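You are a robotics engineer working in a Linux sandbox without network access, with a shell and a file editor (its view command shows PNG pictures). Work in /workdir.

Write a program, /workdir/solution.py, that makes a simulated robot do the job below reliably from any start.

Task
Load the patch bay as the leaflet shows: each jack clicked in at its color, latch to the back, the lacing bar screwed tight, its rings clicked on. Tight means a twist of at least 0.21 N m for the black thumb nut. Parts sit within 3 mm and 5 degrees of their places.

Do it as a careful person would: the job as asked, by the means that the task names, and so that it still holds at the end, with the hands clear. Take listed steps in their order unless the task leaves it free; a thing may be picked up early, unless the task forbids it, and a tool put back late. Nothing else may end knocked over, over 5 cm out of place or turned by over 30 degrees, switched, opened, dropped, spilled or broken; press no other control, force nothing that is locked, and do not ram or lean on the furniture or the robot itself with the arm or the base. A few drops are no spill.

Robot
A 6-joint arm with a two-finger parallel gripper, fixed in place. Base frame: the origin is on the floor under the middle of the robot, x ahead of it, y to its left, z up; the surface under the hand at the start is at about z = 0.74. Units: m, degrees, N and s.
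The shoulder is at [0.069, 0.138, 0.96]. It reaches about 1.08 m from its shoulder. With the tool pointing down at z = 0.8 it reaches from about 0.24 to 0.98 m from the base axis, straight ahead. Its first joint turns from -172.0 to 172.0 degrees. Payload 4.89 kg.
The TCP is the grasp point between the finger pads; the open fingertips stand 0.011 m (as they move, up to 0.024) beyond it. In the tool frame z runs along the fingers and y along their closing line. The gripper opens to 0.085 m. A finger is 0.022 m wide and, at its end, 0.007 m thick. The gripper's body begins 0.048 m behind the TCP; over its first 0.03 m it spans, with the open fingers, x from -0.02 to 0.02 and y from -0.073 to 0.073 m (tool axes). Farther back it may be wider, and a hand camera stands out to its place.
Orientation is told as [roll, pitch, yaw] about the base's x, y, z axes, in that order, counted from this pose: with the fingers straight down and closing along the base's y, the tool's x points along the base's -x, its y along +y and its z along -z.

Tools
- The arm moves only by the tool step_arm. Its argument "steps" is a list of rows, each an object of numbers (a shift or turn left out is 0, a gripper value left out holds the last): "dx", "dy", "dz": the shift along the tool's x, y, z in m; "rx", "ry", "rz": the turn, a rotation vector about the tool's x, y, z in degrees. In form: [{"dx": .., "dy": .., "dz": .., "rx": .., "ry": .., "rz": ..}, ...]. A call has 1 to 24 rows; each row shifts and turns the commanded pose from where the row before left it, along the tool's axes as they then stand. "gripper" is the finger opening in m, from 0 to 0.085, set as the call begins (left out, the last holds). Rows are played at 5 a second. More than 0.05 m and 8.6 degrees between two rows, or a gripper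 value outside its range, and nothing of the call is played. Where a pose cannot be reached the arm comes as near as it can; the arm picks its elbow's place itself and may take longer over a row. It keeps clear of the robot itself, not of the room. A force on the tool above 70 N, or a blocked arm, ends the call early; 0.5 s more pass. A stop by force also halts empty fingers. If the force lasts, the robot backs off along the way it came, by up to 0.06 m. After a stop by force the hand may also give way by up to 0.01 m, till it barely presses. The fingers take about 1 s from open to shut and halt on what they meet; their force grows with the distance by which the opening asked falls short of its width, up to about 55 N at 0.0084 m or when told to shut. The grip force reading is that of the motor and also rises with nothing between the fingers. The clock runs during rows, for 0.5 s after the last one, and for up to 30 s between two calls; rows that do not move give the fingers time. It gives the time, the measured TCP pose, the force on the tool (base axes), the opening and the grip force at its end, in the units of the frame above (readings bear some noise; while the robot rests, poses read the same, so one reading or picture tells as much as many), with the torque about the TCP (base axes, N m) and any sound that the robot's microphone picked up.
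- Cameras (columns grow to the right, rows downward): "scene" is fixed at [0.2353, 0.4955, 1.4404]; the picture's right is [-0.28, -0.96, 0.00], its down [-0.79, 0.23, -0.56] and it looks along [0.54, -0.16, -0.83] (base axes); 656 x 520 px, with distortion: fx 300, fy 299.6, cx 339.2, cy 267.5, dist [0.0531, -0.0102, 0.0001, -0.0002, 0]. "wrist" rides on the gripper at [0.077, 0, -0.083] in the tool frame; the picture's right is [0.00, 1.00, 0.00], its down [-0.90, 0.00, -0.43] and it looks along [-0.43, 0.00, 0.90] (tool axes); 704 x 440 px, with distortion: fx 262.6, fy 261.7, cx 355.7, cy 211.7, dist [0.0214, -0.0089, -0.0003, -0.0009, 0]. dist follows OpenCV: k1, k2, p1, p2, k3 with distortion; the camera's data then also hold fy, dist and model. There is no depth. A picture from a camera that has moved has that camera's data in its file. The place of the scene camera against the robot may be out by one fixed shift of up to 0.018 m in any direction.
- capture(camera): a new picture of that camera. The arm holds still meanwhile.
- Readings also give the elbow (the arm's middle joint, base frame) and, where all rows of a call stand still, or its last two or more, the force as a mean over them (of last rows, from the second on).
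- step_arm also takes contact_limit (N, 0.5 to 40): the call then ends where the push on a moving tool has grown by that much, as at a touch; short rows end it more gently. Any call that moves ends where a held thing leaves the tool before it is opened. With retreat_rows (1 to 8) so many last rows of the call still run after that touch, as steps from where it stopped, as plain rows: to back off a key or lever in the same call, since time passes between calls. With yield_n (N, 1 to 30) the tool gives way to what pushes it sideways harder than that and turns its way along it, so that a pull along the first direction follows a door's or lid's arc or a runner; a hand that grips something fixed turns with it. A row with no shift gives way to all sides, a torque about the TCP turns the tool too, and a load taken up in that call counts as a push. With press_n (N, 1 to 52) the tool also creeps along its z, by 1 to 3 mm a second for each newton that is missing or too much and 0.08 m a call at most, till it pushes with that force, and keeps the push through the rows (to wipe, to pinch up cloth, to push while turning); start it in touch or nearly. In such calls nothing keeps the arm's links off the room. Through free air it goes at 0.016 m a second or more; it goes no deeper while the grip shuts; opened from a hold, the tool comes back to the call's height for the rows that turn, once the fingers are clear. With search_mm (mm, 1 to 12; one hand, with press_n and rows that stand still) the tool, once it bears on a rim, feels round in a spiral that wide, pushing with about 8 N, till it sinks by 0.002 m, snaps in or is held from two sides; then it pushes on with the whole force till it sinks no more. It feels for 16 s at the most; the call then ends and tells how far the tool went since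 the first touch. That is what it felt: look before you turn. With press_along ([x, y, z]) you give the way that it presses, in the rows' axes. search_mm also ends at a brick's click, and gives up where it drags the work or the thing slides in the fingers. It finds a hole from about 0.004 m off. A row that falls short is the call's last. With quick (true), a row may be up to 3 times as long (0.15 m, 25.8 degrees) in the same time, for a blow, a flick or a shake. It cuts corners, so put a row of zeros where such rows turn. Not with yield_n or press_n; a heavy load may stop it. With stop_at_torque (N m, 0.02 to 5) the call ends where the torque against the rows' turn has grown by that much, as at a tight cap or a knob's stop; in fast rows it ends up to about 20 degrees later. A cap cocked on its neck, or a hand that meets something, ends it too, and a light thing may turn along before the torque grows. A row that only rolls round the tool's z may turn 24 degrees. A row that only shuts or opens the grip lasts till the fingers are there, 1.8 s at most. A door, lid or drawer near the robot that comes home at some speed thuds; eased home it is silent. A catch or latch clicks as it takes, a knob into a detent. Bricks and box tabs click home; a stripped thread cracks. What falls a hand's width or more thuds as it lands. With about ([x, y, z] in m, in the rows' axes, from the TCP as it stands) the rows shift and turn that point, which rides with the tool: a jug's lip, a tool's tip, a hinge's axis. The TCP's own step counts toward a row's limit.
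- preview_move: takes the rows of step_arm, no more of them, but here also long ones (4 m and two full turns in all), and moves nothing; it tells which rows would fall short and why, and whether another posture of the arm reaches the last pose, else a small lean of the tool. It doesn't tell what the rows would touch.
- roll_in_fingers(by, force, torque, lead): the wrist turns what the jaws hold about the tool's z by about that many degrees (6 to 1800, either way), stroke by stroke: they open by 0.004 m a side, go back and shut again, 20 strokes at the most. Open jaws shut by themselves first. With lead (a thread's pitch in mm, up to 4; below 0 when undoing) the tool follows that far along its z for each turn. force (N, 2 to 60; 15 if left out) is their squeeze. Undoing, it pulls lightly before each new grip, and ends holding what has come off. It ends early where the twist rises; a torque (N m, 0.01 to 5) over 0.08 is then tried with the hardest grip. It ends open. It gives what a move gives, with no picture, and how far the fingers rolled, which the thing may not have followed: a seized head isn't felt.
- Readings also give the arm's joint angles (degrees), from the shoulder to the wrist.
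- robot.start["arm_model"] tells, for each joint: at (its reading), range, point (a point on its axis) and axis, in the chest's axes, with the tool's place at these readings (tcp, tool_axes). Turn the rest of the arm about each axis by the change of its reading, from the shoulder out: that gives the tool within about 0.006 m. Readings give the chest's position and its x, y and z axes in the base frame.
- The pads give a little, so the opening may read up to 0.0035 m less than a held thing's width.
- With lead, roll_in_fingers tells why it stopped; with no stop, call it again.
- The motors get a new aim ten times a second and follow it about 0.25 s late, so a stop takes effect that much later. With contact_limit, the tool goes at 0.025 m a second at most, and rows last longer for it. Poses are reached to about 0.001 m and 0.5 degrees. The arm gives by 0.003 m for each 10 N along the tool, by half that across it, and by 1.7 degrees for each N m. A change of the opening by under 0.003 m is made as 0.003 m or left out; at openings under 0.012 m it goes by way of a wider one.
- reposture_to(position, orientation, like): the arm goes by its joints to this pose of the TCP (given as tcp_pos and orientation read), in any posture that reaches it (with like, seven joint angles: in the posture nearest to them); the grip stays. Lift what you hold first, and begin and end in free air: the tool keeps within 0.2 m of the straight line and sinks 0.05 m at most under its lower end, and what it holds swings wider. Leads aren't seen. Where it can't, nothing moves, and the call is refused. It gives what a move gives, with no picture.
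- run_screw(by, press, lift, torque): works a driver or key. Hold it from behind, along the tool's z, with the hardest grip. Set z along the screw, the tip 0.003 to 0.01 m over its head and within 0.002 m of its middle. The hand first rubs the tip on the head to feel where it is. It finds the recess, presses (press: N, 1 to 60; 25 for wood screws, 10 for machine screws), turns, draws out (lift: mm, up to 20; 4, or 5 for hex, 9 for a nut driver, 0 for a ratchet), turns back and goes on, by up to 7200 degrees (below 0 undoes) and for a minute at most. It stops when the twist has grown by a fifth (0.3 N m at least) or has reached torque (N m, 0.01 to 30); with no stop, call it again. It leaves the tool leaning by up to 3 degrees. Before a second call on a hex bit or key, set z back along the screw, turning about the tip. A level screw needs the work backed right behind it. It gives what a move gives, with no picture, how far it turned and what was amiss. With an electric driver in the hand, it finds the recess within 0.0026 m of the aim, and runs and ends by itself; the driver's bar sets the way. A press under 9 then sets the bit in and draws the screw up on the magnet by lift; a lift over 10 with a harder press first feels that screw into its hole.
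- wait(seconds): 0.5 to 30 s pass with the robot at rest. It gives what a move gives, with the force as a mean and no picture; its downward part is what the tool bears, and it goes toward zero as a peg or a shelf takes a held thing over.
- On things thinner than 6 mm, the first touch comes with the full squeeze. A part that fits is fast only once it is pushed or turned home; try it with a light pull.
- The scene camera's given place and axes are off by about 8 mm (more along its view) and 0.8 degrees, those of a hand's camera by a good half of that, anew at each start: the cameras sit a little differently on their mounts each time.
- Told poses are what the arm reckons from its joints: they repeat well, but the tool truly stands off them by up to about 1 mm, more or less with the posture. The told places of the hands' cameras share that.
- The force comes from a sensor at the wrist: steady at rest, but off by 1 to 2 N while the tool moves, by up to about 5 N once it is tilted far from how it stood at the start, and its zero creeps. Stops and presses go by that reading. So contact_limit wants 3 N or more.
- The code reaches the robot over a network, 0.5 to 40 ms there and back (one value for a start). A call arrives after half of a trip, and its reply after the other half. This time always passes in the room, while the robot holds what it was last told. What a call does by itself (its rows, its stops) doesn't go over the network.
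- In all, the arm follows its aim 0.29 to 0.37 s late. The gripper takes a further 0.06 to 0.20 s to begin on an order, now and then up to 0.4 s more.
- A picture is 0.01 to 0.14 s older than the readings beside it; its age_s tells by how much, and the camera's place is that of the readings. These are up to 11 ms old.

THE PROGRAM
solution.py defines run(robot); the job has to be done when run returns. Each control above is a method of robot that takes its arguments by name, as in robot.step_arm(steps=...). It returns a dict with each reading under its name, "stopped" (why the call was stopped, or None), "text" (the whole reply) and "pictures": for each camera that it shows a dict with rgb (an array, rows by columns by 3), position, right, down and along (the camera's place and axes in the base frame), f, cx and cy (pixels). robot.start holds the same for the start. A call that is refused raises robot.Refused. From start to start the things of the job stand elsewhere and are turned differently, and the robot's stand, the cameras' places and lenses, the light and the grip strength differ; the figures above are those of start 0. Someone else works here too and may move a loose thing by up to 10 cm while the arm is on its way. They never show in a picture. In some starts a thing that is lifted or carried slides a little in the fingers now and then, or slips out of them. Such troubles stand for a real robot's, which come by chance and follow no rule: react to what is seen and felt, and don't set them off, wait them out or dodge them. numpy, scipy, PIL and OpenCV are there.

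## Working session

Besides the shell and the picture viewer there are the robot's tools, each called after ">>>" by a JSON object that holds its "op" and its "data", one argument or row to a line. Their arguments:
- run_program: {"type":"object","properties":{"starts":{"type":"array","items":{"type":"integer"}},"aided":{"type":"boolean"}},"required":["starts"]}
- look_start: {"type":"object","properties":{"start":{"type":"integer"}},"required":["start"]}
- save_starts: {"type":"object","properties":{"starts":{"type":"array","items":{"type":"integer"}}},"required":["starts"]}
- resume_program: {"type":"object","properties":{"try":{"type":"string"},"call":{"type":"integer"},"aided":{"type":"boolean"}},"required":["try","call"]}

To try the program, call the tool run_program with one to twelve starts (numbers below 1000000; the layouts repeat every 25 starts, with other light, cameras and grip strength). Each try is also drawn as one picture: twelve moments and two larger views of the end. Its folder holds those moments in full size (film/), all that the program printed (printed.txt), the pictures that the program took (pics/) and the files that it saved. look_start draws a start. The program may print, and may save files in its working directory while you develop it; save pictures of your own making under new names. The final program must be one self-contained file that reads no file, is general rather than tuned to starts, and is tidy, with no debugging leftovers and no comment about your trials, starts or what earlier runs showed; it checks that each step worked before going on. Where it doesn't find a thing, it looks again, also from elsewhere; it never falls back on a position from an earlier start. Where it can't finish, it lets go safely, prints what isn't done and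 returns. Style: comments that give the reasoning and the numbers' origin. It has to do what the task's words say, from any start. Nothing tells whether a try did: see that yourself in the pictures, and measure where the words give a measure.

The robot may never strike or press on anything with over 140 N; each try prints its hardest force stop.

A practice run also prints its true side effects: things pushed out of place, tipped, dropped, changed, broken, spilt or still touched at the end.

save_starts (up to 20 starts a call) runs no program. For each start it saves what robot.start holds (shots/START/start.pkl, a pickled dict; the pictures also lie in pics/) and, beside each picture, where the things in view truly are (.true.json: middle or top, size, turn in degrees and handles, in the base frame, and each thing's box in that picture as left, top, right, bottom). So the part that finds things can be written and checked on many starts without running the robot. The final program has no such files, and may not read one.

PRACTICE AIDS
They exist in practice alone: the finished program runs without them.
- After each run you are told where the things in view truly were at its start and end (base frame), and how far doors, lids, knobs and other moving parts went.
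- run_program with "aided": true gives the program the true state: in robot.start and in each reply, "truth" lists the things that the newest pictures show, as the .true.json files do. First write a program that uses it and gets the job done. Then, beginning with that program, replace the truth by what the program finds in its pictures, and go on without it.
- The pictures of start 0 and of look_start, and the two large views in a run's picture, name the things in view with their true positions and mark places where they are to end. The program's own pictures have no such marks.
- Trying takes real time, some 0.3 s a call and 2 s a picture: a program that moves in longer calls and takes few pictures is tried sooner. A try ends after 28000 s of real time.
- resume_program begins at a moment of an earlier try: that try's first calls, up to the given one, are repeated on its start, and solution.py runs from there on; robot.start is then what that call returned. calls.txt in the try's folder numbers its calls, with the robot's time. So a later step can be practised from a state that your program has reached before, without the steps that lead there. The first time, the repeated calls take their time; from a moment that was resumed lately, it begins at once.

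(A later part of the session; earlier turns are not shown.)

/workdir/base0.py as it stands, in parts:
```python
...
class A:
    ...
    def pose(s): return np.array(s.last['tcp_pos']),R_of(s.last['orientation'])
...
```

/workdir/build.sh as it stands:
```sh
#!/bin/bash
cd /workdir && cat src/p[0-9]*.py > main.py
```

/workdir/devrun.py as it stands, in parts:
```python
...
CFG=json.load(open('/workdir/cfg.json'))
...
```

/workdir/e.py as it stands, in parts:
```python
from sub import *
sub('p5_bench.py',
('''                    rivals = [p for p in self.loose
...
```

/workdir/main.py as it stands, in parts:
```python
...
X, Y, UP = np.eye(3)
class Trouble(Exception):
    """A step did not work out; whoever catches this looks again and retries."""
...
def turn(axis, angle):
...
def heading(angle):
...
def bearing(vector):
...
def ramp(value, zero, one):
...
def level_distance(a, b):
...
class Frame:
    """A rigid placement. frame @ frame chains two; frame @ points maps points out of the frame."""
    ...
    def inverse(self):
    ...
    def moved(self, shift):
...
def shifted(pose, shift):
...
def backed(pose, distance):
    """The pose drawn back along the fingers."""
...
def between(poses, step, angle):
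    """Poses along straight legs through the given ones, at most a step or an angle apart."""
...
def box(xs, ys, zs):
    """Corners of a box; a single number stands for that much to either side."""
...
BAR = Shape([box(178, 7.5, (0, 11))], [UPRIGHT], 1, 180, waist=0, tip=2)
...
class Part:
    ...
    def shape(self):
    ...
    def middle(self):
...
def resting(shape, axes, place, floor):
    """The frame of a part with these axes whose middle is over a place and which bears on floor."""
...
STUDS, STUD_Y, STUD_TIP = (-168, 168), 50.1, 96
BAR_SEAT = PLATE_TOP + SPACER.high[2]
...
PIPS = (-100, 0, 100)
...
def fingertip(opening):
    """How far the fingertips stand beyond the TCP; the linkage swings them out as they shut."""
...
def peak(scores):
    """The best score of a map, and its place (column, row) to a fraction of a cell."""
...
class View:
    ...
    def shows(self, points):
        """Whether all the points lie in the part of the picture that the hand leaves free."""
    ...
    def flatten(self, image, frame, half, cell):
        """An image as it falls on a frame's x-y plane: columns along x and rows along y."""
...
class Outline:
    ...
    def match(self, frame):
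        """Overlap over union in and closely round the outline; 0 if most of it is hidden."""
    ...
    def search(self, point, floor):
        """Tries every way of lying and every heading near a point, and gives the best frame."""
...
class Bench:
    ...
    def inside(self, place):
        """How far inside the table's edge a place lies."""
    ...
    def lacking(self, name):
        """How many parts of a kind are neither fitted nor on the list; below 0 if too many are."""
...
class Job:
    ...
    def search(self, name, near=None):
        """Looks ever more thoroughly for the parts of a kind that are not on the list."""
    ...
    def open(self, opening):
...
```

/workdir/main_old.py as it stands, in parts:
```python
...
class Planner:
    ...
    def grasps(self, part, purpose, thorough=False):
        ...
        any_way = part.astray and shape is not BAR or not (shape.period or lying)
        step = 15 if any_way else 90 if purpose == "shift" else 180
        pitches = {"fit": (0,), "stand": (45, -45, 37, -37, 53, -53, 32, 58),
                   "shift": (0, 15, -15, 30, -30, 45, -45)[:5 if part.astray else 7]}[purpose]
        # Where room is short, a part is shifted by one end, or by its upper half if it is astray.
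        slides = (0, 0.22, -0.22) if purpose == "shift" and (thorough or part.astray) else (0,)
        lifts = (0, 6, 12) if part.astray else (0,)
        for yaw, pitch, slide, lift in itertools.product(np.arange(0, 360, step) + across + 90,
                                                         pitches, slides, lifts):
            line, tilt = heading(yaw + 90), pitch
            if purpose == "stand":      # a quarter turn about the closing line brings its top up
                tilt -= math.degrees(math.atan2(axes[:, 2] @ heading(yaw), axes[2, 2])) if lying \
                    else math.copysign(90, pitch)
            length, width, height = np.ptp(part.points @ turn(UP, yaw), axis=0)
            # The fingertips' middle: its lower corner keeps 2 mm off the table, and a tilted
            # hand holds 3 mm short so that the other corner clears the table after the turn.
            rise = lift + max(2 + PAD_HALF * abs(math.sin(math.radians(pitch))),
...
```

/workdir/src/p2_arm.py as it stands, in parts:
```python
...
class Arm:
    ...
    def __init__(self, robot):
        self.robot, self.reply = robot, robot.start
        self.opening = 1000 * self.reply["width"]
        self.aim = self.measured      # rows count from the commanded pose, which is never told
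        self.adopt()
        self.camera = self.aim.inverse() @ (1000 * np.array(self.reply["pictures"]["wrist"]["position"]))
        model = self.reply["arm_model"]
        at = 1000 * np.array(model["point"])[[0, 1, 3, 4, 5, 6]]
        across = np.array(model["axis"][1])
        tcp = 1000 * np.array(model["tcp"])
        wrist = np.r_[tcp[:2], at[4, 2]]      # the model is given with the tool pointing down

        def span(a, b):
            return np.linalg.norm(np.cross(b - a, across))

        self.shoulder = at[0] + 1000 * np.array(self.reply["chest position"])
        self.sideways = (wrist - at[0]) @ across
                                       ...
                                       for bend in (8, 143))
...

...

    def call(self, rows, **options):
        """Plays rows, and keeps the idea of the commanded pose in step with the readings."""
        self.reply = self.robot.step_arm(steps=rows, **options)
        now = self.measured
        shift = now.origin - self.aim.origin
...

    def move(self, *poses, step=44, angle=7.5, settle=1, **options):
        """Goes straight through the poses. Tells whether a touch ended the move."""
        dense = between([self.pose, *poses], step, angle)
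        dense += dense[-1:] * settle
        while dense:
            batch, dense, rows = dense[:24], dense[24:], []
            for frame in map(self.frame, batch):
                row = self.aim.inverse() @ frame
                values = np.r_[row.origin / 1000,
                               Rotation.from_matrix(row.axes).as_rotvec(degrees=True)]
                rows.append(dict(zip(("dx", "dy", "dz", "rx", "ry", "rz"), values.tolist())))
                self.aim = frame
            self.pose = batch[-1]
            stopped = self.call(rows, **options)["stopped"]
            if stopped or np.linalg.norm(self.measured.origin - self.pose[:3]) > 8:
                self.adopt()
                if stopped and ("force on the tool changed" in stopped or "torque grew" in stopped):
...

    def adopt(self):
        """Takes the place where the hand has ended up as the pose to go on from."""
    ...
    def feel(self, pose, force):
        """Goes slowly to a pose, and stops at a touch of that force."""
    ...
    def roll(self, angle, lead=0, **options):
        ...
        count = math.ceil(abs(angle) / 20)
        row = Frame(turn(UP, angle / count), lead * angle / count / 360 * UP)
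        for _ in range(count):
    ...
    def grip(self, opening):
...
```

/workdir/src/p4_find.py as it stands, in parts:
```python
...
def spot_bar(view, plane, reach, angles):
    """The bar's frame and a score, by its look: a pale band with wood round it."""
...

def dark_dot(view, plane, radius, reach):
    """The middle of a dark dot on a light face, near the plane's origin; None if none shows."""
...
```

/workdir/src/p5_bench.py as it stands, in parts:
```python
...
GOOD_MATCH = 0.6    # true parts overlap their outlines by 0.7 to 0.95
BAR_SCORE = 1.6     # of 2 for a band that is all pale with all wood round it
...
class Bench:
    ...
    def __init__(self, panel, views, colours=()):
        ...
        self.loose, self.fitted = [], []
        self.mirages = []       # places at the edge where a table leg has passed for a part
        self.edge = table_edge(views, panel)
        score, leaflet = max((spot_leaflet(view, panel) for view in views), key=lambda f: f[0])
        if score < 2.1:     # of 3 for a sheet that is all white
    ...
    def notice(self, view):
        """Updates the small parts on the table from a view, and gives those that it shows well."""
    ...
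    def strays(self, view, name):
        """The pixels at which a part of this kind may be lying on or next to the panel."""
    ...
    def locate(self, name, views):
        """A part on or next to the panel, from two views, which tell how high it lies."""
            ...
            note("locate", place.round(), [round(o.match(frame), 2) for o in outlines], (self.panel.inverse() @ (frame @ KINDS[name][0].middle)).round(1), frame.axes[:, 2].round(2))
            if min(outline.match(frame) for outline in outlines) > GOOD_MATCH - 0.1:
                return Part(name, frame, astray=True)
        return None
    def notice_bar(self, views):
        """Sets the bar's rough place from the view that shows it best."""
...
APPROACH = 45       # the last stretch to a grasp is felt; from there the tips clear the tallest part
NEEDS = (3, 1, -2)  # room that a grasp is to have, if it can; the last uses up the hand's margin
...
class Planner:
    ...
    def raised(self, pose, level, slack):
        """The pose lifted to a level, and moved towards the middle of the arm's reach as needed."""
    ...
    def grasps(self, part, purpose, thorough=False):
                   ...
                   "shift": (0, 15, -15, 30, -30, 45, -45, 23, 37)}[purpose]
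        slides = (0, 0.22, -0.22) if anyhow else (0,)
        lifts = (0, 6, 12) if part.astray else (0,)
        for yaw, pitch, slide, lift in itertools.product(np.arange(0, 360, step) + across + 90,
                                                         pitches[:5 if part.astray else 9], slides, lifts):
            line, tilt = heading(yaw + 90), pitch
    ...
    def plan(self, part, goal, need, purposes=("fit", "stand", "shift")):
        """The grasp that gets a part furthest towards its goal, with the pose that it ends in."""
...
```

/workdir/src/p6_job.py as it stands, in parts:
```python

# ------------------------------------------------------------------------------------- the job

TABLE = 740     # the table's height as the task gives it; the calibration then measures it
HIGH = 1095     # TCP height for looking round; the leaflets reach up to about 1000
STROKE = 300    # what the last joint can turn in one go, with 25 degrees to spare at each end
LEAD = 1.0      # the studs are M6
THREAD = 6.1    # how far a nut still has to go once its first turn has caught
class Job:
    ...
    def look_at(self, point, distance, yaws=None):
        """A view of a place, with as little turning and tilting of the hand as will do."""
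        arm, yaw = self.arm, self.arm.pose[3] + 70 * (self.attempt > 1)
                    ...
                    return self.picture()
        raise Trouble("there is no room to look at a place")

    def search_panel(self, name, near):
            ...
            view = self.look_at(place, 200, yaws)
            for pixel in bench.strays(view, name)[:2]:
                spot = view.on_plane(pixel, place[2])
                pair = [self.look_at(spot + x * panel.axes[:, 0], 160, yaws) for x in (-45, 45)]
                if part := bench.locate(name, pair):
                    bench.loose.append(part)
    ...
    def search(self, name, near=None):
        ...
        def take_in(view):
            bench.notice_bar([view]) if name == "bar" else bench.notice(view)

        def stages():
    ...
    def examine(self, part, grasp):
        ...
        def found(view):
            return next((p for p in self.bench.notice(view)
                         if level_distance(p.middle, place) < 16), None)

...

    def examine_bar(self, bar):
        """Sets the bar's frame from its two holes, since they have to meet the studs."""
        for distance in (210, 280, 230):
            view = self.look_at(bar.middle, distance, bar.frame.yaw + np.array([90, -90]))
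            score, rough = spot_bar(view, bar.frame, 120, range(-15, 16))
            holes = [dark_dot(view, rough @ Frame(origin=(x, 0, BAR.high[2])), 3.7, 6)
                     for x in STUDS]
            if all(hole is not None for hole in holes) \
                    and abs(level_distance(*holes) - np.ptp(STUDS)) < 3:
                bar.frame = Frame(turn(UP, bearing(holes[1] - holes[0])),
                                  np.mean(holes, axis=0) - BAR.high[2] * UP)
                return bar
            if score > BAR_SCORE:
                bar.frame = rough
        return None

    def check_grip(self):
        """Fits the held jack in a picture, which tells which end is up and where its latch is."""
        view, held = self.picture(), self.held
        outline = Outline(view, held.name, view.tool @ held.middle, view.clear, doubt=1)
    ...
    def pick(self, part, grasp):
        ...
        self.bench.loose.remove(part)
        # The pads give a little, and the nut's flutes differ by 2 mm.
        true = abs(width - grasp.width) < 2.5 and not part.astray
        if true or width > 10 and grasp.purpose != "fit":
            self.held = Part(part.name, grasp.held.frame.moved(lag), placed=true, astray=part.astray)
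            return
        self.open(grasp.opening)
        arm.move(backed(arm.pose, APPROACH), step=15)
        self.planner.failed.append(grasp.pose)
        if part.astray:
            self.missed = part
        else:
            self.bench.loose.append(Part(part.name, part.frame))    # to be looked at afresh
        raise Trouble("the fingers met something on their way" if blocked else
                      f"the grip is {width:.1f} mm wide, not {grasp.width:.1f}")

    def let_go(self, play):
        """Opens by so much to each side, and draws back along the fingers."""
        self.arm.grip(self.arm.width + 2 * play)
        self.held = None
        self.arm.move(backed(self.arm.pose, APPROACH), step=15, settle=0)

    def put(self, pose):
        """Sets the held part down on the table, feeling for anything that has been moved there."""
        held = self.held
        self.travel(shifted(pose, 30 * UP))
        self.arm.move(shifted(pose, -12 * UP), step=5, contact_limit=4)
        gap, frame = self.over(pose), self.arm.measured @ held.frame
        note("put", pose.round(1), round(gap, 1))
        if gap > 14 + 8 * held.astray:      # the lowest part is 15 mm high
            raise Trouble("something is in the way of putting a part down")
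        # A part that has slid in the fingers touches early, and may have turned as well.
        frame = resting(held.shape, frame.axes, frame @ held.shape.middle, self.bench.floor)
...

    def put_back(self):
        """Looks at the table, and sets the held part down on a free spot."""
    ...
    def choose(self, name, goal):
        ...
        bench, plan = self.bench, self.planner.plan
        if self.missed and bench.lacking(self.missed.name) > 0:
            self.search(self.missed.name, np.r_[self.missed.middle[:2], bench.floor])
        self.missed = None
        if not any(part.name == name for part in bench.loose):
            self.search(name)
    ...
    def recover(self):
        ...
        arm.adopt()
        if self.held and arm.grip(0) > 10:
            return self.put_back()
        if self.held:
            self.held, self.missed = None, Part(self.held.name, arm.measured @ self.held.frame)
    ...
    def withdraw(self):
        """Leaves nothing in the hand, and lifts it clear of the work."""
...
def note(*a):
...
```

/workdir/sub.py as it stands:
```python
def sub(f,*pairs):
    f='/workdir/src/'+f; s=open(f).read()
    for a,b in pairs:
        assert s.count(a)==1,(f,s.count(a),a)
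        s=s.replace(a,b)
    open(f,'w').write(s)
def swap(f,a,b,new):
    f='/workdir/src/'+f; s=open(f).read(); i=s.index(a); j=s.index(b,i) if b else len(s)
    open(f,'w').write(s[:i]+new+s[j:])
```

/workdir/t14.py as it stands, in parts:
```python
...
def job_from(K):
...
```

```bash
cd /workdir; cat > t23.py <<'E'
from off import *
import re,sys
for run in sorted(glob.glob('runs/0[12]*')):
    try: L=open(run+'/log.txt').read().split('\n')
    except: continue
    b=[l for l in L if ' bearings ' in l]
    if not b: continue
    m=re.search(r'bearings \[(.*?)\] (\S+)',b[0]); 
    if not m: continue
    P=Frame(turn(UP,float(m[2])),[float(x) for x in m[1].split()]); pick=''
    for i,l in enumerate(L):
        if '] pick ' in l: pick=' '.join(l.split()[2:4]); ip=i
        if l.startswith('   #') and 'left the tool' in l:
            p=1000*np.array(eval(re.search(r't=\S+ (\[.*?\])',l)[1])); 
            nxt=[x[:70] for x in L[i+1:i+60] if not x.startswith('   #')][1:4]
            print(run[5:],pick,i-ip,(P.inverse()@p).round(),'|',' / '.join(x.split('] ',1)[-1][:34] for x in nxt))
E
python t23.py
```

```text
022_start7 blue fit 3 [-46.   9. 100.] | pick blue stand [  2.9 866.4 766.8 / put [-79.9 801.2 770.6 178.6  53.  / pick blue fit [-61.2 800.7 773.9 1
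023_start10 blue fit 3 [103. -43. 100.] | search blue 0 / pick blue shift [721.9 163.1 766.  / put [663.5 187.7 766.    7.  -45. 
023_start3 ring shift 1 [-344.   92.   79.] | search ring 0 / pick ring shift [ 689.7  628.3  76 / put [639.3 570.1 766.4 -54.6   0. 
023_start5 blue stand 2 [ 136. -108.   63.] | search blue 0 / pick blue stand [342.4 415.6 766.6 / put [330.8 463.6 775.6 138.3  38. 
023_start5 red stand 1 [253. -91.  64.] | search red 0 / pick red stand [519.  354.8 766.6  / put [513.3 362.9 775.6 147.5  38. 
025_start15 blue shift 1 [-220. -120.   80.] | sought blue 0 / pick blue stand [668.7 543.5 766.7 / put [632.7 584.9 773.9 -55.6 -45. 
025_start15 yellow fit 3 [-41. -83. 100.] | sought yellow 0 / pick yellow shift [693.3 352.3 766 / put [669.  256.1 766.9  42.5  15. 
025_start15 yellow fit 3 [ 83. -22. 100.] | sought yellow 0 / pick yellow stand [636.7 215.6 766 / put [660.  213.2 773.9   9.8  45. 
025_start15 red fit 3 [232. -59. 100.] | sought red 0 / pick red shift [684.2 177.8 765.7  / put [681.6 208.1 765.7  68.7   0. 
025_start15 green fit 3 [  85. -100.  100.] | sought green 0 / pick green stand [593.5 229.6 766. / put [606.8 244.6 774.   73.   45. 
025_start15 spacer shift 1 [-120.  -80.   73.] | locate [804. 533. 767.] [0.71, 0.6 / sought spacer 0 / pick spacer shift [799.8 523.1 785
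025_start16 blue stand 1 [-215. -164.  100.] | sought blue 0 / pick blue stand [428.7 599.5 766.3 / put [435.3 546.  773.5  14.5 -45. 
025_start16 green fit 3 [ 60. -34. 120.] | sought green 0 / pick green fit [544.8 142.6 774.3  / grip green [ 42. 109.  90.  71.]
026_start10 cream shift 1 [159. 181.  80.] | sought cream 0 / pick cream shift [903.6 188.5 764. / put [685.7 208.5 764.4 158.6   0. 
026_start15 blue fit 4 [-83. -27. 100.] | sought blue 0 / pick blue stand [ 704.6  370.4  76 / put [ 688.5  246.8  774.1 -109.7  
026_start15 blue shift 1 [ -80. -160.   54.] | sought blue 0 / pick blue stand [614.4 434.  766.8 / put [602.1 412.3 774.1  88.4 -45. 
026_start15 blue fit 3 [ -5.  14. 100.] | sought blue 0 / pick blue shift [688.8 402.7 767.9 / !! blue jack in port 8: the grip i
026_start15 cream shift 1 [ 40. -80.  54.] | sought cream 0 / pick cream stand [687.5 292.8 766. / put [677.9 307.3 774.1 -75.  -45. 
026_start15 red fit 3 [ 86. -44. 100.] | sought red 0 / pick red stand [703.3 169.6 767.8  / put [670.8 224.7 771.6 128.6  53. 
026_start15 ring fit 2 [116.  -9. 132.] | sought ring 0 / pick ring fit [713.9 318.9 773.8   / touch 8.5 [ 99.7  50.8 117.9]
026_start7 cream stand 1 [-140.  -95.   99.] | sought cream 0 / pick cream stand [ 94.9 648.  765. / put [ 98.1 662.5 773.   77.   45. 
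026_start9 ring shift 1 [-280.  -40.   80.] | sought ring 0 / pick ring shift [ 60.2 886.8 763.5 / put [ 58.1 807.  763.5  80.1   0. 
027_start26 red fit 3 [239. -48. 120.] | sought red 0 / pick red stand [824.6 105.6 768.3  / put [856.7  92.8 771.9  87.7 -51. 
027_start26 red fit 3 [261.  20. 160.] | sought red 0 / pick red shift [829.1 101.9 765.8  / put [774.3  49.9 765.8 144.1   0. 
027_start29 spacer fit 2 [-29.  96. 132.] | sought spacer 0 / pick spacer fit [762.  378.9 784.4 / forced drop spacer [168.  50. 155.
027_start29 spacer fit 2 [272.  25. 100.] | sought spacer 0 / pick spacer stand [750.9 -10.2 768 / put [728.5 -44.5 779.   47.5 -53. 
027_start30 blue shift 2 [179. -78.  59.] | !! blue jack in port 8: the move e / sought blue 0 / pick blue stand [388.5 412.9 767.1
027_start30 blue shift 5 [179. -78.  70.] | sought blue 0 / pick blue stand [388.5 412.9 767.1 / put [384.9 439.3 774.3 131.7  45. 
027_start30 red fit 1 [300.  -0.  77.] | sought red 0 / pick red stand [429.6 374.5 767.1  / put [440.9 365.8 774.3  95.3 -45. 
027_start30 green stand 1 [126. -70. 100.] | sought green 0 / pick green fit [322.9 558.8 777.1  / grip green [ 36. 114. 102.  77.]
027_start31 blue fit 36 [-40. -60.  70.] | sought blue 0 / pick blue stand [ 76.2 573.2 766.2 / put [ 70.4 627.7 773.4 109.6 -45. 
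027_start37 yellow stand 1 [-134.  -85.  100.] | sought yellow 0 / pick yellow stand [137.9 630.4 766 / put [160.  618.7 774.2 -17.6  45. 
027_start37 bar fit 1 [ 42. 168.  66.] | sought bar 0 / pick bar fit [404.4 769.4 766.1 14 / forced drop bar [  0.  35. 146.]
```

```bash
cd /workdir; ls runs/027_start36 | tr '\n' ' ' | cut -c1-1800; echo; grep -n "== step 16" -A3000 runs/027_start36/log.txt | grep -v "^[0-9]*-   #" | cut -c1-200 | head; ls runs/027_start30/ | grep V | tail -3; ls start0/pics pics shots | head -40
```

```text
K00_42.pkl K01_76.pkl K02_100.pkl K03_123.pkl K04_147.pkl K05_181.pkl K06_205.pkl K07_234.pkl K08_259.pkl K09_291.pkl K10_314.pkl K11_338.pkl K12_362.pkl K13_408.pkl K14_445.pkl K15_472.pkl K16_574.pkl V0002.pkl V0004.pkl V0006.pkl V0008.pkl V0010.pkl V0012.pkl V0014.pkl V0016.pkl V0018.pkl V0020.pkl V0022.pkl V0024.pkl V0026.pkl V0028.pkl V0030.pkl V0032.pkl V0034.pkl V0036.pkl V0038.pkl V0040.pkl V0042.pkl V0378.pkl V0380.pkl V0383.pkl V0385.pkl V0424.pkl V0461.pkl V0488.pkl V0490.pkl V0492.pkl V0494.pkl V0496.pkl V0499.pkl V0501.pkl V0503.pkl V0505.pkl V0507.pkl V0509.pkl V0511.pkl V0513.pkl V0576.pkl V0578.pkl V0580.pkl V0582.pkl V0584.pkl V0587.pkl V0589.pkl V0591.pkl V0593.pkl V0595.pkl V0597.pkl V0599.pkl V0601.pkl V0603.pkl V0605.pkl V0607.pkl V0609.pkl V0611.pkl V0613.pkl V0615.pkl V0617.pkl V0619.pkl V0621.pkl V0623.pkl V0625.pkl V0629.pkl V0632.pkl V0635.pkl V0637.pkl V0640.pkl V0642.pkl V0644.pkl V0647.pkl V0649.pkl V0651.pkl V0653.pkl V0655.pkl V0657.pkl V0659.pkl V0661.pkl V0663.pkl V0665.pkl V0667.pkl V0669.pkl V0671.pkl V0673.pkl V0675.pkl V0677.pkl V0679.pkl V0681.pkl V0683.pkl V0685.pkl V0687.pkl V0689.pkl V0691.pkl V0693.pkl V0695.pkl V0699.pkl V0702.pkl V0705.pkl V0707.pkl V0710.pkl V0712.pkl V0714.pkl V0717.pkl V0719.pkl V0721.pkl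 V0723.pkl V0725.pkl V0727.pkl calls.txt log.txt printed.txt solution.py 

622:[574] == step 16 nut t 1180.1 real 1103
623-[574] !! nut 2 of 2: there is no room to take the part; trying again
669-[657] sought nut 1
708-[727] sought nut 1
709-Traceback (most recent call last):
710-  File "/workdir/devrun.py", line 55, in run
711-    job.install(*step)
712-    ~~~~~~~~~~~^^^^^^^
713-  File "/workdir/main.py", line 1711, in install
714-    self.persist(title, method, name, goal, entry)
V1784.pkl
V1786.pkl
V1788.pkl
pics:

shots:
0
1
10
11
12
13
14
15
16
17
18
19
2
3
4
5
6
7
8
9

start0/pics:
000_scene.json
000_scene.png
000_wrist.json
000_wrist.png
```

```bash
cd /workdir; python show.py 027_start36 461 488 490 492 494 496 && echo ok; sed -n 529,560p runs/027_start36/log.txt | cut -c1-200
```

```text
ok
[482] forced drop nut [-196.   58.  159.]
   #483 step_arm 1 {'gripper': 0.036} t=985.3 [0.7706, 0.5463, 0.8991] [-0.1, 0.0, -174.4] F=[-0.9, -0.7, 0.6] w=0.036  thud
   #484 step_arm 1 {'gripper': 0.0} t=986.7 [0.7706, 0.5463, 0.8991] [-0.1, 0.0, -174.4] F=[-0.7, -0.7, 0.6] w=0.0  
[484] !! nut 1 of 2: forced drop; trying again
   #485 step_arm 1 {'gripper': 0.0} t=987.5 [0.7706, 0.5463, 0.8991] [-0.1, 0.0, -174.4] F=[-0.8, -0.3, 0.5] w=0.0  
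   #486 step_arm 1 {'gripper': 0.035} t=989.0 [0.7706, 0.5463, 0.8991] [-0.1, 0.0, -174.4] F=[-0.7, -0.7, 0.5] w=0.0348  
   #487 step_arm 4 {} t=990.4 [0.7472, 0.5433, 0.9778] [0.1, 5.0, -174.4] F=[-0.1, -0.6, 0.6] w=0.0348  
   #489 step_arm 5 {} t=992.3 [0.7046, 0.4995, 0.8811] [0.1, 4.8, -179.6] F=[0.4, -0.2, 0.5] w=0.0348  
   #491 step_arm 6 {} t=994.2 [0.7052, 0.3492, 0.8817] [-0.1, 5.0, -179.9] F=[-0.4, -0.2, 0.2] w=0.0348  
   #493 step_arm 9 {} t=996.8 [0.728, 0.6094, 0.8415] [-0.1, 5.0, -179.9] F=[-0.1, -0.9, 0.6] w=0.0348  
   #495 step_arm 5 {} t=998.6 [0.7343, 0.5193, 0.8814] [-0.1, 5.0, -179.9] F=[0.0, -0.5, 0.6] w=0.0348  
   #497 step_arm 24 {} t=1004.1 [0.7867, 0.1999, 0.8826] [0.0, 4.6, 0.1] F=[-0.8, -0.5, 0.7] w=0.0348  
   #498 step_arm 2 {} t=1005.2 [0.7868, 0.2, 0.8823] [-0.1, 4.7, 0.2] F=[-1.0, -0.5, 0.5] w=0.0348  
   #500 step_arm 12 {} t=1008.4 [0.5559, -0.0677, 1.0959] [-0.1, -0.1, -7.8] F=[-0.2, -0.7, 0.4] w=0.0348  
   #502 step_arm 8 {} t=1010.8 [0.5406, 0.1398, 1.0958] [-0.2, 0.1, 16.0] F=[-0.7, -0.2, 0.9] w=0.0348  
   #504 step_arm 8 {} t=1013.2 [0.4419, 0.3226, 1.0953] [0.0, 0.1, 40.3] F=[-0.4, -0.7, 0.4] w=0.0348  
   #506 step_arm 8 {} t=1015.5 [0.2774, 0.45, 1.0952] [-0.2, 0.2, 64.2] F=[-0.1, -0.9, 0.1] w=0.0348  
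   #508 step_arm 8 {} t=1017.9 [0.0758, 0.4996, 1.095] [0.1, -0.2, 88.2] F=[-0.3, 0.0, 0.8] w=0.0348  
   #510 step_arm 8 {} t=1020.3 [0.083, 0.7294, 1.0952] [0.0, -18.0, 88.1] F=[-0.1, -0.6, 0.2] w=0.0348  
   #512 step_arm 10 {} t=1023.1 [0.3783, 0.6567, 1.0957] [0.1, -18.0, 64.3] F=[0.0, -0.9, 0.1] w=0.0348  
[513] sought nut 0
   #514 step_arm 19 {} t=1028.1 [0.5597, 0.7743, 0.8489] [0.0, 4.9, -175.7] F=[-0.3, -0.4, 0.2] w=0.0348  
   #516 step_arm 1 {'gripper': 0.038} t=1030.5 [0.5597, 0.7743, 0.849] [0.0, 4.9, -175.7] F=[-0.3, -0.4, 0.3] w=0.038  
   #517 step_arm 4 {} t=1032.0 [0.5835, 0.7787, 0.8117] [0.0, 15.0, 180.0] F=[0.2, -0.5, 0.4] w=0.038  
   #518 step_arm 10 {'contact_limit': 8} t=1034.6 [0.5957, 0.7794, 0.7686] [0.0, 14.9, 180.0] F=[0.0, -1.1, 0.1] w=0.038  
   #519 step_arm 1 {'gripper': 0.0} t=1036.1 [0.5956, 0.7794, 0.7687] [0.0, 15.0, 180.0] F=[0.1, -1.0, 0.2] w=0.0264  
[519] pick nut shift [594.8 779.2 767.8 180.   15. ] 38 width 26.4 [-1.1  0.   0.6]
   #520 step_arm 13 {} t=1039.3 [0.544, 0.6474, 0.7979] [-0.1, 15.1, -167.0] F=[0.0, -0.6, -0.1] w=0.0264  
   #521 step_arm 10 {'contact_limit': 4} t=1041.6 [0.5443, 0.6477, 0.7685] [-0.1, 15.1, -167.0] F=[0.5, -0.9, 0.6] w=0.026 stopped in row 9: the force on the tool changed by as much as was asked; the 
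[521] put [543.9 647.5 767.8 192.8  15. ] 0.7
   #522 step_arm 1 {'gripper': 0.038} t=1042.6 [0.5443, 0.6476, 0.7685] [-0.1, 15.1, -167.0] F=[0.6, -0.9, 0.1] w=0.038  
   #523 step_arm 3 {} t=1043.8 [0.5326, 0.6449, 0.8119] [-0.1, 15.1, -167.0] F=[0.7, -1.1, -0.2] w=0.038  
```

View /workdir/v/a.png

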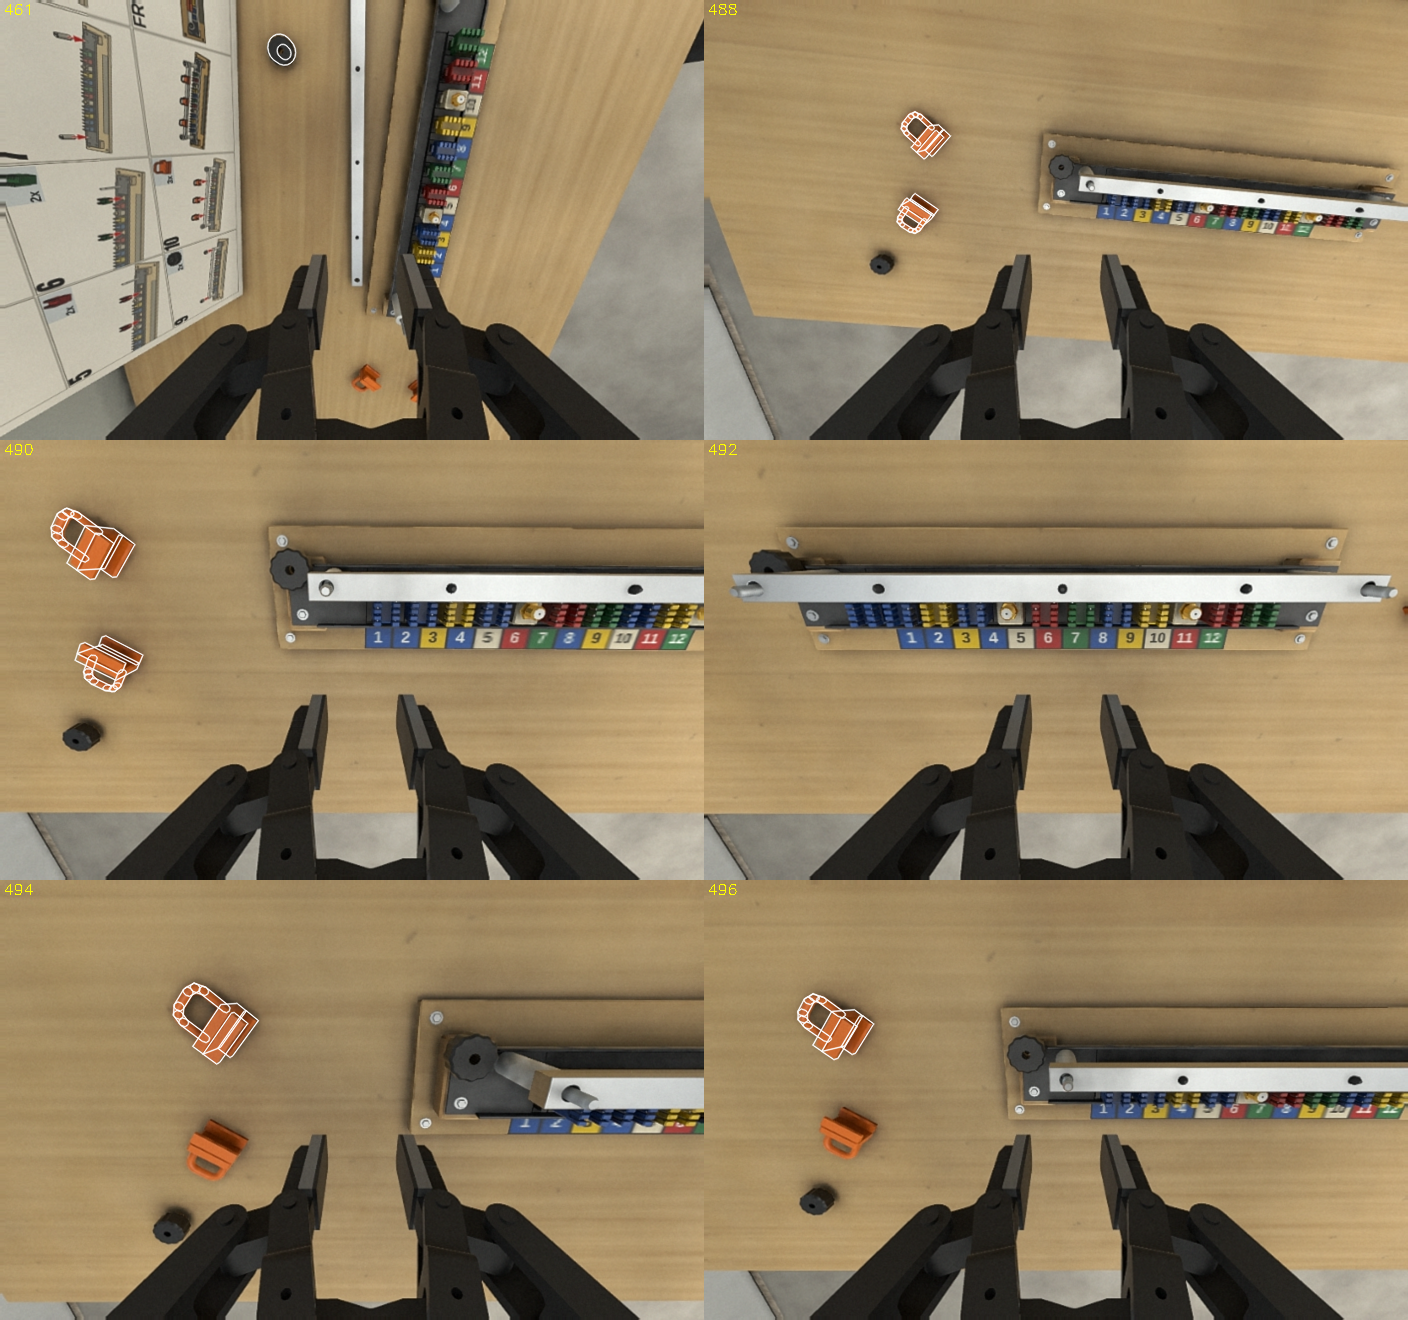

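```bash
cd /workdir; python - <<'E'
from t14 import *
for K in ['K00','K12','K13']:
    arm,b,pl,mount,wood=job_from(glob.glob('runs/027_start26/'+K+'*')[0])
    print(K,[(p.name,(b.panel.inverse()@p.middle).round().tolist(),round(p.coarseness,2),round(b.inside(p.middle))) for p in b.loose if p.name in('spacer','nut','cream')])
import os
for run in sorted(glob.glob('runs/02[5-7]*')):
    out=[]
    for K in sorted(glob.glob(run+'/K*')):
        try: b=job_from(K)[1]
        except Exception as e: continue
        s=''.join(f'{k[:2]}{-b.lacking(k):+d}' for k in KINDS if b.lacking(k))
        if not out or out[-1][1]!=s: out.append((os.path.basename(K)[1:3],s))
    print(run[5:],' '.join(f'{a}:{s}' for a,s in out))
E
```

```text
K00 [('nut', [-43.0, -186.0, 9.0], np.float64(1.52), 44), ('cream', [211.0, -185.0, 8.0], np.float64(2.28), 45), ('cream', [-337.0, 60.0, 8.0], np.float64(1.61), 290), ('spacer', [-314.0, 151.0, 21.0], np.float64(1.76), 326), ('cream', [-656.0, 354.0, 8.0], np.float64(4.02), -16), ('spacer', [-654.0, 183.0, 21.0], np.float64(2.24), -14), ('spacer', [120.0, -136.0, 21.0], np.float64(1.19), 94), ('nut', [320.0, -33.0, 9.0], np.float64(1.31), 197)]
K12 [('cream', [-656.0, 354.0, 8.0], np.float64(4.02), -16), ('spacer', [-654.0, 183.0, 21.0], np.float64(2.24), -14), ('spacer', [120.0, -136.0, 21.0], np.float64(0.72), 94), ('spacer', [-315.0, 151.0, 21.0], np.float64(0.97), 325), ('nut', [322.0, -33.0, 9.0], np.float64(0.7), 197), ('nut', [-42.0, -188.0, 9.0], np.float64(0.77), 42)]
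K13 [('cream', [-656.0, 354.0, 8.0], np.float64(4.02), -16), ('spacer', [-654.0, 183.0, 21.0], np.float64(2.24), -14), ('nut', [322.0, -33.0, 9.0], np.float64(0.7), 197), ('nut', [-42.0, -188.0, 9.0], np.float64(0.77), 42)]
025_start13 00:
025_start14 00:
025_start15 00:cr+1sp-1
025_start16 00: 08:nu+1
025_start17 00: 01:ye-1gr+1 06:
025_start18 00:cr+1sp+1 03:cr+1sp+2nu-1 04:cr+2sp+1nu-1 05:cr+1sp+2nu-1 07:sp+3nu-1 08:sp+2
025_start19 00:
026_start0 00:nu+1
026_start10 00:
026_start15 00: 03:cr-1sp+1 04:
026_start17 00: 01:ye-1gr+1 04:ye-1 06: 10:gr-1 11:ri-1
026_start2 00:
026_start7 00:cr+1sp-1ri+1 01:ri+1
026_start9 00:
027_start26 00:cr+1sp+1 13:cr+1
027_start28 00:nu+1 05:sp+1 06:nu+1
027_start29 00:cr-1sp+1nu+1 01:nu+1 07:cr+1 08:nu+1
027_start30 00:
027_start31 00:nu+1
027_start36 00:
027_start37 00:
```

```bash
cd /workdir; python - <<'E'
from sub import *
# ---- arm: aim only follows rows that were played; a hand that was bent aside is first set straight
swap('p2_arm.py','    def call(self, rows','        now = self.measured','''    def call(self, rows, aim=None, **options):
        """Plays rows that end in an aim, and keeps that aim in step with the readings."""
        self.reply = self.robot.step_arm(steps=rows, **options)
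        self.aim = aim or self.aim
''')
swap('p2_arm.py','        dense = between([self.pose, *poses], step, angle)','            if stopped or np.linalg','''        dense = between([self.pose, *poses], step, angle)
        dense += dense[-1:] * settle
        if np.abs(self.frame(self.pose).axes - self.aim.axes).max() > 0.017:
            dense.insert(0, self.pose)      # a stop has left the hand over 1 degree askew
        while dense:
            batch, dense, rows, aim = dense[:24], dense[24:], [], self.aim
            for frame in map(self.frame, batch):
                row, aim = aim.inverse() @ frame, frame
                values = np.r_[row.origin / 1000,
                               Rotation.from_matrix(row.axes).as_rotvec(degrees=True)]
                rows.append(dict(zip(("dx", "dy", "dz", "rx", "ry", "rz"), values.tolist())))
            stopped = self.call(rows, aim, **options)["stopped"]
            self.pose = batch[-1]
''')
swap('p2_arm.py','        row = Frame(turn(UP, angle / count)','        self.adopt()\n        return "torque','''        end = self.aim @ Frame(turn(UP, angle), lead * angle / 360 * UP)
        self.call([{"rz": angle / count, "dz": lead * angle / count / 360e3}] * count, end, **options)
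''')
# ---- looking
sub('p6_job.py',('''        """A view of a place, with as little turning and tilting of the hand as will do."""''',
'''        """A view of a place, with as little turning and tilting of the hand as will do; or None."""'''),
('''        raise Trouble("there is no room to look at a place")
''','''        return None
'''),
('''            for pixel in bench.strays(view, name)[:2]:''','''            for pixel in bench.strays(view, name)[:2] if view else ():'''),
('''                if part := bench.locate(name, pair):''','''                if all(pair) and (part := bench.locate(name, pair)):'''),
('''            bench.notice_bar([view]) if name == "bar" else bench.notice(view)
''','''            if view:
                bench.notice_bar([view]) if name == "bar" else bench.notice(view)
'''),
('''            return next((p for p in self.bench.notice(view)
                         if level_distance(p.middle, place) < 16), None)''','''            return view and next((p for p in self.bench.notice(view)
                                  if level_distance(p.middle, place) < 16), None)'''),
('''        if self.missed and bench.lacking(self.missed.name) > 0:
            self.search(self.missed.name, np.r_[self.missed.middle[:2], bench.floor])
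        self.missed = None
''','''        if missed := self.missed:
            # A table leg that has passed for such a part from afar must not end the search.
            bench.loose = [p for p in bench.loose if p.name != missed.name or p.coarseness < 1
                           or bench.inside(p.middle) > 10]
            if bench.lacking(missed.name) > 0:
                self.search(missed.name, np.r_[missed.middle[:2], bench.floor])
            self.missed = None
'''))
# ---- picking
swap('p6_job.py','        # The pads give a little, and the nut','    def let_go','''        # The pads give a little, and the nut's flutes differ by 2 mm.
        true = abs(width - grasp.width) < 2.5 and not part.astray
        if true or 10 < width < grasp.opening - 1 and grasp.purpose != "fit":
            self.held = Part(part.name, grasp.held.frame.moved(lag), placed=true, astray=part.astray)
            if part.astray:
                self.planner.failed.append(grasp.pose)      # till it has come free
                self.work_free()
                self.planner.failed.pop()
            return
        self.open(grasp.opening)
        arm.move(backed(arm.pose, APPROACH), step=15)
        self.planner.failed.append(grasp.pose)
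        if part.astray:
            self.missed = part
            self.bench.phantoms += [part.middle] * (not blocked and width < 10)
        else:
            self.bench.loose.append(Part(part.name, part.frame))    # to be looked at afresh
        raise Trouble("the fingers met something on their way" if blocked else
                      f"the grip is {width:.1f} mm wide, not {grasp.width:.1f}")

    def work_free(self):
        """Lifts the held part gently till it is over the studs, and lets go if it is caught."""
        arm, held = self.arm, self.held
        rise = self.bench.floor + STUD_TIP - (arm.measured @ held.points)[:, 2].min()
        if rise > 0 and arm.feel(self.planner.raised(arm.pose, arm.pose[2] + rise, 0), 15):
            self.missed = Part(held.name, arm.measured @ held.frame)
            self.let_go(3.5)
            raise Trouble("the part is caught on something")

''')
sub('p6_job.py',('''        if self.held and arm.grip(0) > 10:
            return self.put_back()''','''        if self.held and arm.grip(0) > 10:
            self.work_free()
            return self.put_back()'''))
sub('p5_bench.py',('''        self.mirages = []       # places at the edge where a table leg has passed for a part
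''','''        self.mirages = []       # places at the edge where a table leg has passed for a part
        self.phantoms = []      # places on the panel where the fingers have shut on nothing
'''),('''            if min(outline.match(frame) for outline in outlines) > GOOD_MATCH - 0.1:
                return Part(name, frame, astray=True)''','''            part = Part(name, frame, astray=True)
            if min(outline.match(frame) for outline in outlines) > GOOD_MATCH - 0.1 \\
                    and sum(level_distance(part.middle, p) < 15 for p in self.phantoms) < 2:
                return part'''))
E
./build.sh; python -c "import main"; python - <<'E'
from off import *
import cv2
im=cv2.imread('/workdir/start0/pics/000_scene.png'); print(im.shape)
E
cd /workdir; python show.py 027_start30 511 513 515 517 2>&1 | tail -1; grep -n "^   #5[012]" runs/027_start30/log.txt | cut -c1-110; ls runs/027_start30/V05[0-3]*
```

```text
(520, 656, 3)
FileNotFoundError: [Errno 2] No such file or directory: 'runs/027_start30/V0511.pkl'
31:   #50 step_arm 10 {'contact_limit': 4} t=113.2 [0.1704, 0.6221, 0.7662] [-0.1, 0.0, 99.9] F=[0.4, 0.9, 0.6
33:   #51 step_arm 1 {'gripper': 0.0348} t=114.5 [0.1704, 0.6221, 0.7662] [-0.1, 0.0, 99.9] F=[0.4, 0.7, 0.2] 
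34:   #52 step_arm 3 {} t=115.8 [0.1704, 0.6218, 0.8107] [-0.1, 0.0, 99.9] F=[-0.2, 0.3, 0.0] w=0.0344  
542:   #500 step_arm 1 {'gripper': 0.027} t=1073.5 [0.4288, 0.7429, 0.865] [0.0, 4.7, 46.0] F=[0.2, 1.3, 0.6] 
543:   #501 step_arm 17 {} t=1077.6 [0.4011, 0.7132, 0.811] [-0.2, 0.0, 135.8] F=[0.5, 1.4, 1.0] w=0.0268  
544:   #502 step_arm 10 {'contact_limit': 8} t=1080.3 [0.4012, 0.7136, 0.7663] [-0.2, 0.0, 135.8] F=[-0.5, 0.7
545:   #503 step_arm 1 {'gripper': 0.0} t=1081.8 [0.4012, 0.7136, 0.7664] [-0.2, 0.0, 135.8] F=[-0.3, 0.6, 1.4
547:   #504 step_arm 3 {} t=1083.0 [0.4005, 0.7132, 0.806] [-0.1, 0.0, 135.8] F=[-0.8, 0.4, -0.2] w=0.0148  
548:   #505 step_arm 11 {} t=1086.0 [0.3613, 0.6458, 0.8777] [-0.1, 0.0, 135.3] F=[-0.5, 0.5, 0.6] w=0.0148  
549:   #506 step_arm 2 {} t=1087.1 [0.3613, 0.6459, 0.9023] [-0.1, 0.0, 135.3] F=[-0.2, 0.7, 0.4] w=0.0148  
550:   #507 step_arm 4 {} t=1088.6 [0.3724, 0.6706, 0.9023] [0.1, 0.1, 140.8] F=[-0.4, 0.6, -0.3] w=0.0148  
552:   #508 step_arm 1 {'gripper': 0.0248} t=1089.6 [0.3724, 0.6706, 0.9023] [0.1, 0.1, 140.8] F=[-0.3, 0.8, 0
553:   #509 step_arm 1 {'gripper': 0.0} t=1090.9 [0.3724, 0.6706, 0.9023] [0.1, 0.1, 140.8] F=[-0.2, 0.3, 0.7]
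555:   #510 step_arm 1 {'gripper': 0.0} t=1091.8 [0.3724, 0.6706, 0.9023] [0.1, 0.1, 140.8] F=[-0.6, 0.7, 0.4]
556:   #511 step_arm 1 {'gripper': 0.035} t=1093.2 [0.3724, 0.6706, 0.9023] [0.1, 0.1, 140.8] F=[-0.6, 0.7, 0.
557:   #512 step_arm 4 {} t=1094.7 [0.3543, 0.685, 0.9786] [0.2, 4.9, 140.9] F=[-0.5, 0.5, -0.1] w=0.0348  
558:   #514 step_arm 19 {} t=1099.4 [-0.2359, 0.4011, 1.0956] [0.0, 0.0, 126.4] F=[0.0, 1.0, 0.3] w=0.0348  
559:   #516 step_arm 8 {} t=1102.0 [-0.0483, 0.4887, 1.0947] [0.1, -0.1, 102.6] F=[-0.5, 1.2, 0.6] w=0.0348  
560:   #518 step_arm 8 {} t=1104.5 [0.1599, 0.4904, 1.0949] [0.2, 0.1, 78.6] F=[0.3, 1.1, 1.0] w=0.0348  
561:   #520 step_arm 8 {} t=1107.1 [0.3505, 0.4071, 1.0948] [0.0, 0.3, 54.5] F=[-0.4, 1.1, 0.8] w=0.0348  
562:   #522 step_arm 8 {} t=1109.7 [0.4914, 0.2544, 1.0945] [0.3, 0.0, 30.4] F=[0.2, 1.3, 0.8] w=0.0348  
563:   #524 step_arm 8 {} t=1112.3 [0.6894, 0.3704, 1.0948] [-0.1, -18.1, 30.8] F=[-0.5, -0.4, 0.5] w=0.0348  
564:   #526 step_arm 10 {} t=1115.3 [0.484, 0.5946, 1.0951] [0.2, -18.0, 54.3] F=[0.1, 0.2, 0.8] w=0.0348  
566:   #528 step_arm 9 {} t=1118.3 [0.4254, 0.732, 0.8648] [-0.2, 5.1, 43.0] F=[-0.1, 1.1, 1.0] w=0.0348  
runs/027_start30/V0513.pkl
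runs/027_start30/V0515.pkl
runs/027_start30/V0517.pkl
runs/027_start30/V0519.pkl
runs/027_start30/V0521.pkl
runs/027_start30/V0523.pkl
runs/027_start30/V0525.pkl
runs/027_start30/V0527.pkl
runs/027_start30/V0535.pkl
```

```bash
cd /workdir; ls runs/027_start30/V05[3-6]*; python show.py 027_start30 513 535 && echo ok
```

```text
runs/027_start30/V0535.pkl
runs/027_start30/V0543.pkl
runs/027_start30/V0551.pkl
runs/027_start30/V0559.pkl
runs/027_start30/V0567.pkl
ok
```

View /workdir/v/a.png

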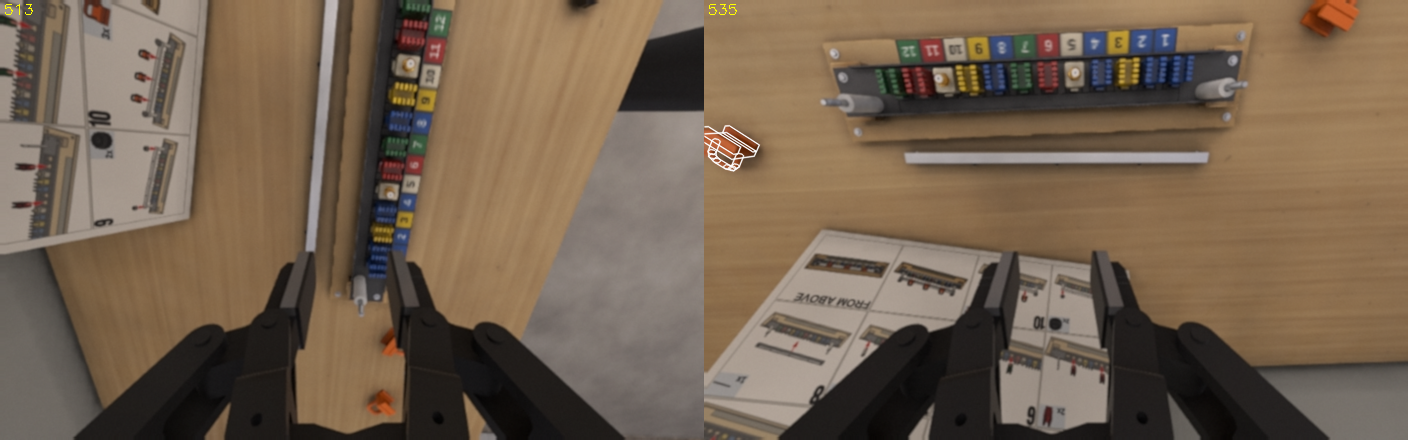

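```bash
cd /workdir; python - <<'E'
from sub import *
swap('p6_job.py','    def examine_bar','    def check_grip','''    def examine_bar(self, bar):
        """Sets the bar's frame from its two holes, since they have to meet the studs."""
        shown = 0
        for distance in (210, 280, 230):
            view = self.look_at(bar.middle, distance, bar.frame.yaw + np.array([90, -90]))
            score, rough = spot_bar(view, bar.frame, 120, range(-15, 16)) if view else (0, bar.frame)
            holes, pips = (bar_dots(view, rough, xs, radius) if view else []
                           for xs, radius in ((STUDS, 3.7), (PIPS, 2.5)))
            note("bar", round(score, 2), len(holes), len(pips))
            if len(holes) == 2 and abs(level_distance(*holes) - np.ptp(STUDS)) < 3 and len(pips) > 1:
                bar.frame = Frame(turn(UP, bearing(holes[1] - holes[0])),
                                  np.mean(holes, axis=0) - BAR.high[2] * UP)
                return bar
            if score > BAR_SCORE:
                bar.frame, shown = rough, shown + 1
        bar.astray = True       # without holes and pips on top, a fall has turned it over
        return bar if shown > 1 else None

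''')
swap('p4_find.py','def dark_dot','\n\n# ------','''def bar_dots(view, bar, xs, radius):
    """The middles of those dark dots on the bar's top that show within 6 mm of their places."""
    cell, reach, dots = 0.25, 6, []
    rim, inner = round((radius + 2.2) / cell), round(reach / cell)
    dot = np.float32(ramp(np.hypot(*np.mgrid[-rim:rim + 1, -rim:rim + 1]) * cell, radius - 1, radius + 1))
    for x in xs:
        plane = bar @ Frame(origin=(x, 0, BAR.high[2]))
        flat = view.flatten(view.rgb[..., 2], plane, ((rim + inner) * cell,) * 2, cell)
        score, place = peak(cv2.matchTemplate(flat, dot, cv2.TM_CCOEFF_NORMED))
        note("dot", x, round(score, 2))
        if score > 0.6 and view.shows(plane @ box(radius + reach, radius + reach, 0)):
            dots.append(plane @ np.r_[(place - inner) * cell, 0])
    return dots
''')
swap('p6_job.py','        # A part that has slid in the fingers touches early','    def put_back','''        # A part that has slid in the fingers touches early, and may have turned as well. One that
        # was astray will settle in a way of its own.
        axes = turn(UP, frame.yaw) @ held.shape.rests[0] if held.astray else frame.axes
        frame = resting(held.shape, axes, frame @ held.shape.middle, self.bench.floor)
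        self.bench.loose.append(Part(held.name, frame, placed=held.placed and abs(gap) < 2.5))
        if held.astray and held.name == "bar":
            self.tip_over()
        self.let_go(6)

    def tip_over(self):
        """Gives the bar that has just been set down a quarter turn towards the panel's front."""
        arm, play = self.arm, 6
        width, height = (11, 15) if arm.width < 13 else (15, 11)
        way = heading(arm.pose[3] + 90)
        way *= -np.sign(way @ self.bench.panel.axes[:, 1])
        arm.grip(width + 2 * play)
        self.held = None
        # One fingertip meets it 3 mm under its top, and goes round the far bottom edge with it.
        edge = np.r_[arm.pose[:2], self.bench.floor + fingertip(arm.width), arm.pose[3:]]
        edge = shifted(edge, (width + play) * way)
        touch = (height - 3) * UP - width * way
        arc = [turn(np.cross(UP, way), angle) @ touch for angle in range(0, 71, 10)]
        arm.move(*(shifted(edge, point) for point in [touch - play * way, *arc]), step=3, contact_limit=15)

''')
sub('p6_job.py',('if true or 10 < width <','if true or HOLDING < width <'),('not blocked and width < 10','not blocked and width < HOLDING'),
('arm.grip(0) > 10','arm.grip(0) > HOLDING'),
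('LEAD = 1.0 ','HOLDING = 5     # shut fingers read 0, and no part is thinner than a ring\'s loop\nLEAD = 1.0 '))
sub('p5_bench.py',('''        slides = (0, 0.22''','''        pitches = pitches[:1 if part.name == "bar" else 5 if part.astray else None]
        slides = (0, 0.22'''),('pitches[:5 if part.astray else 9], slides','pitches, slides'))
s=open('devrun.py').read()
s=s.replace("        rng=np","""        if CFG.get('exp'):
            exec(open('/workdir/'+CFG['exp']).read(),dict(vars(M),job=job,note=note,r=r,CFG=CFG)); return
        rng=np""")
open('devrun.py','w').write(s)
E
./build.sh; cat > x_tip.py <<'E'
b=job.bench; goal=b.panel@Frame(origin=(0,STUD_Y,BAR_SEAT))
for i in range(5):
    bar=next(p for p in b.loose if p.name=='bar')
    seen=job.examine_bar(bar); note('exam',i,seen is not None,bar.astray,r.n)
    bar.astray=True
    g=next(filter(None,(job.planner.plan(bar,goal,need) for need in NEEDS)))
    job.pick(bar,g); job.put(g.end)
job.withdraw()
E
echo '{"exp":"x_tip.py"}' > cfg.json
```

```text
(no output)
```

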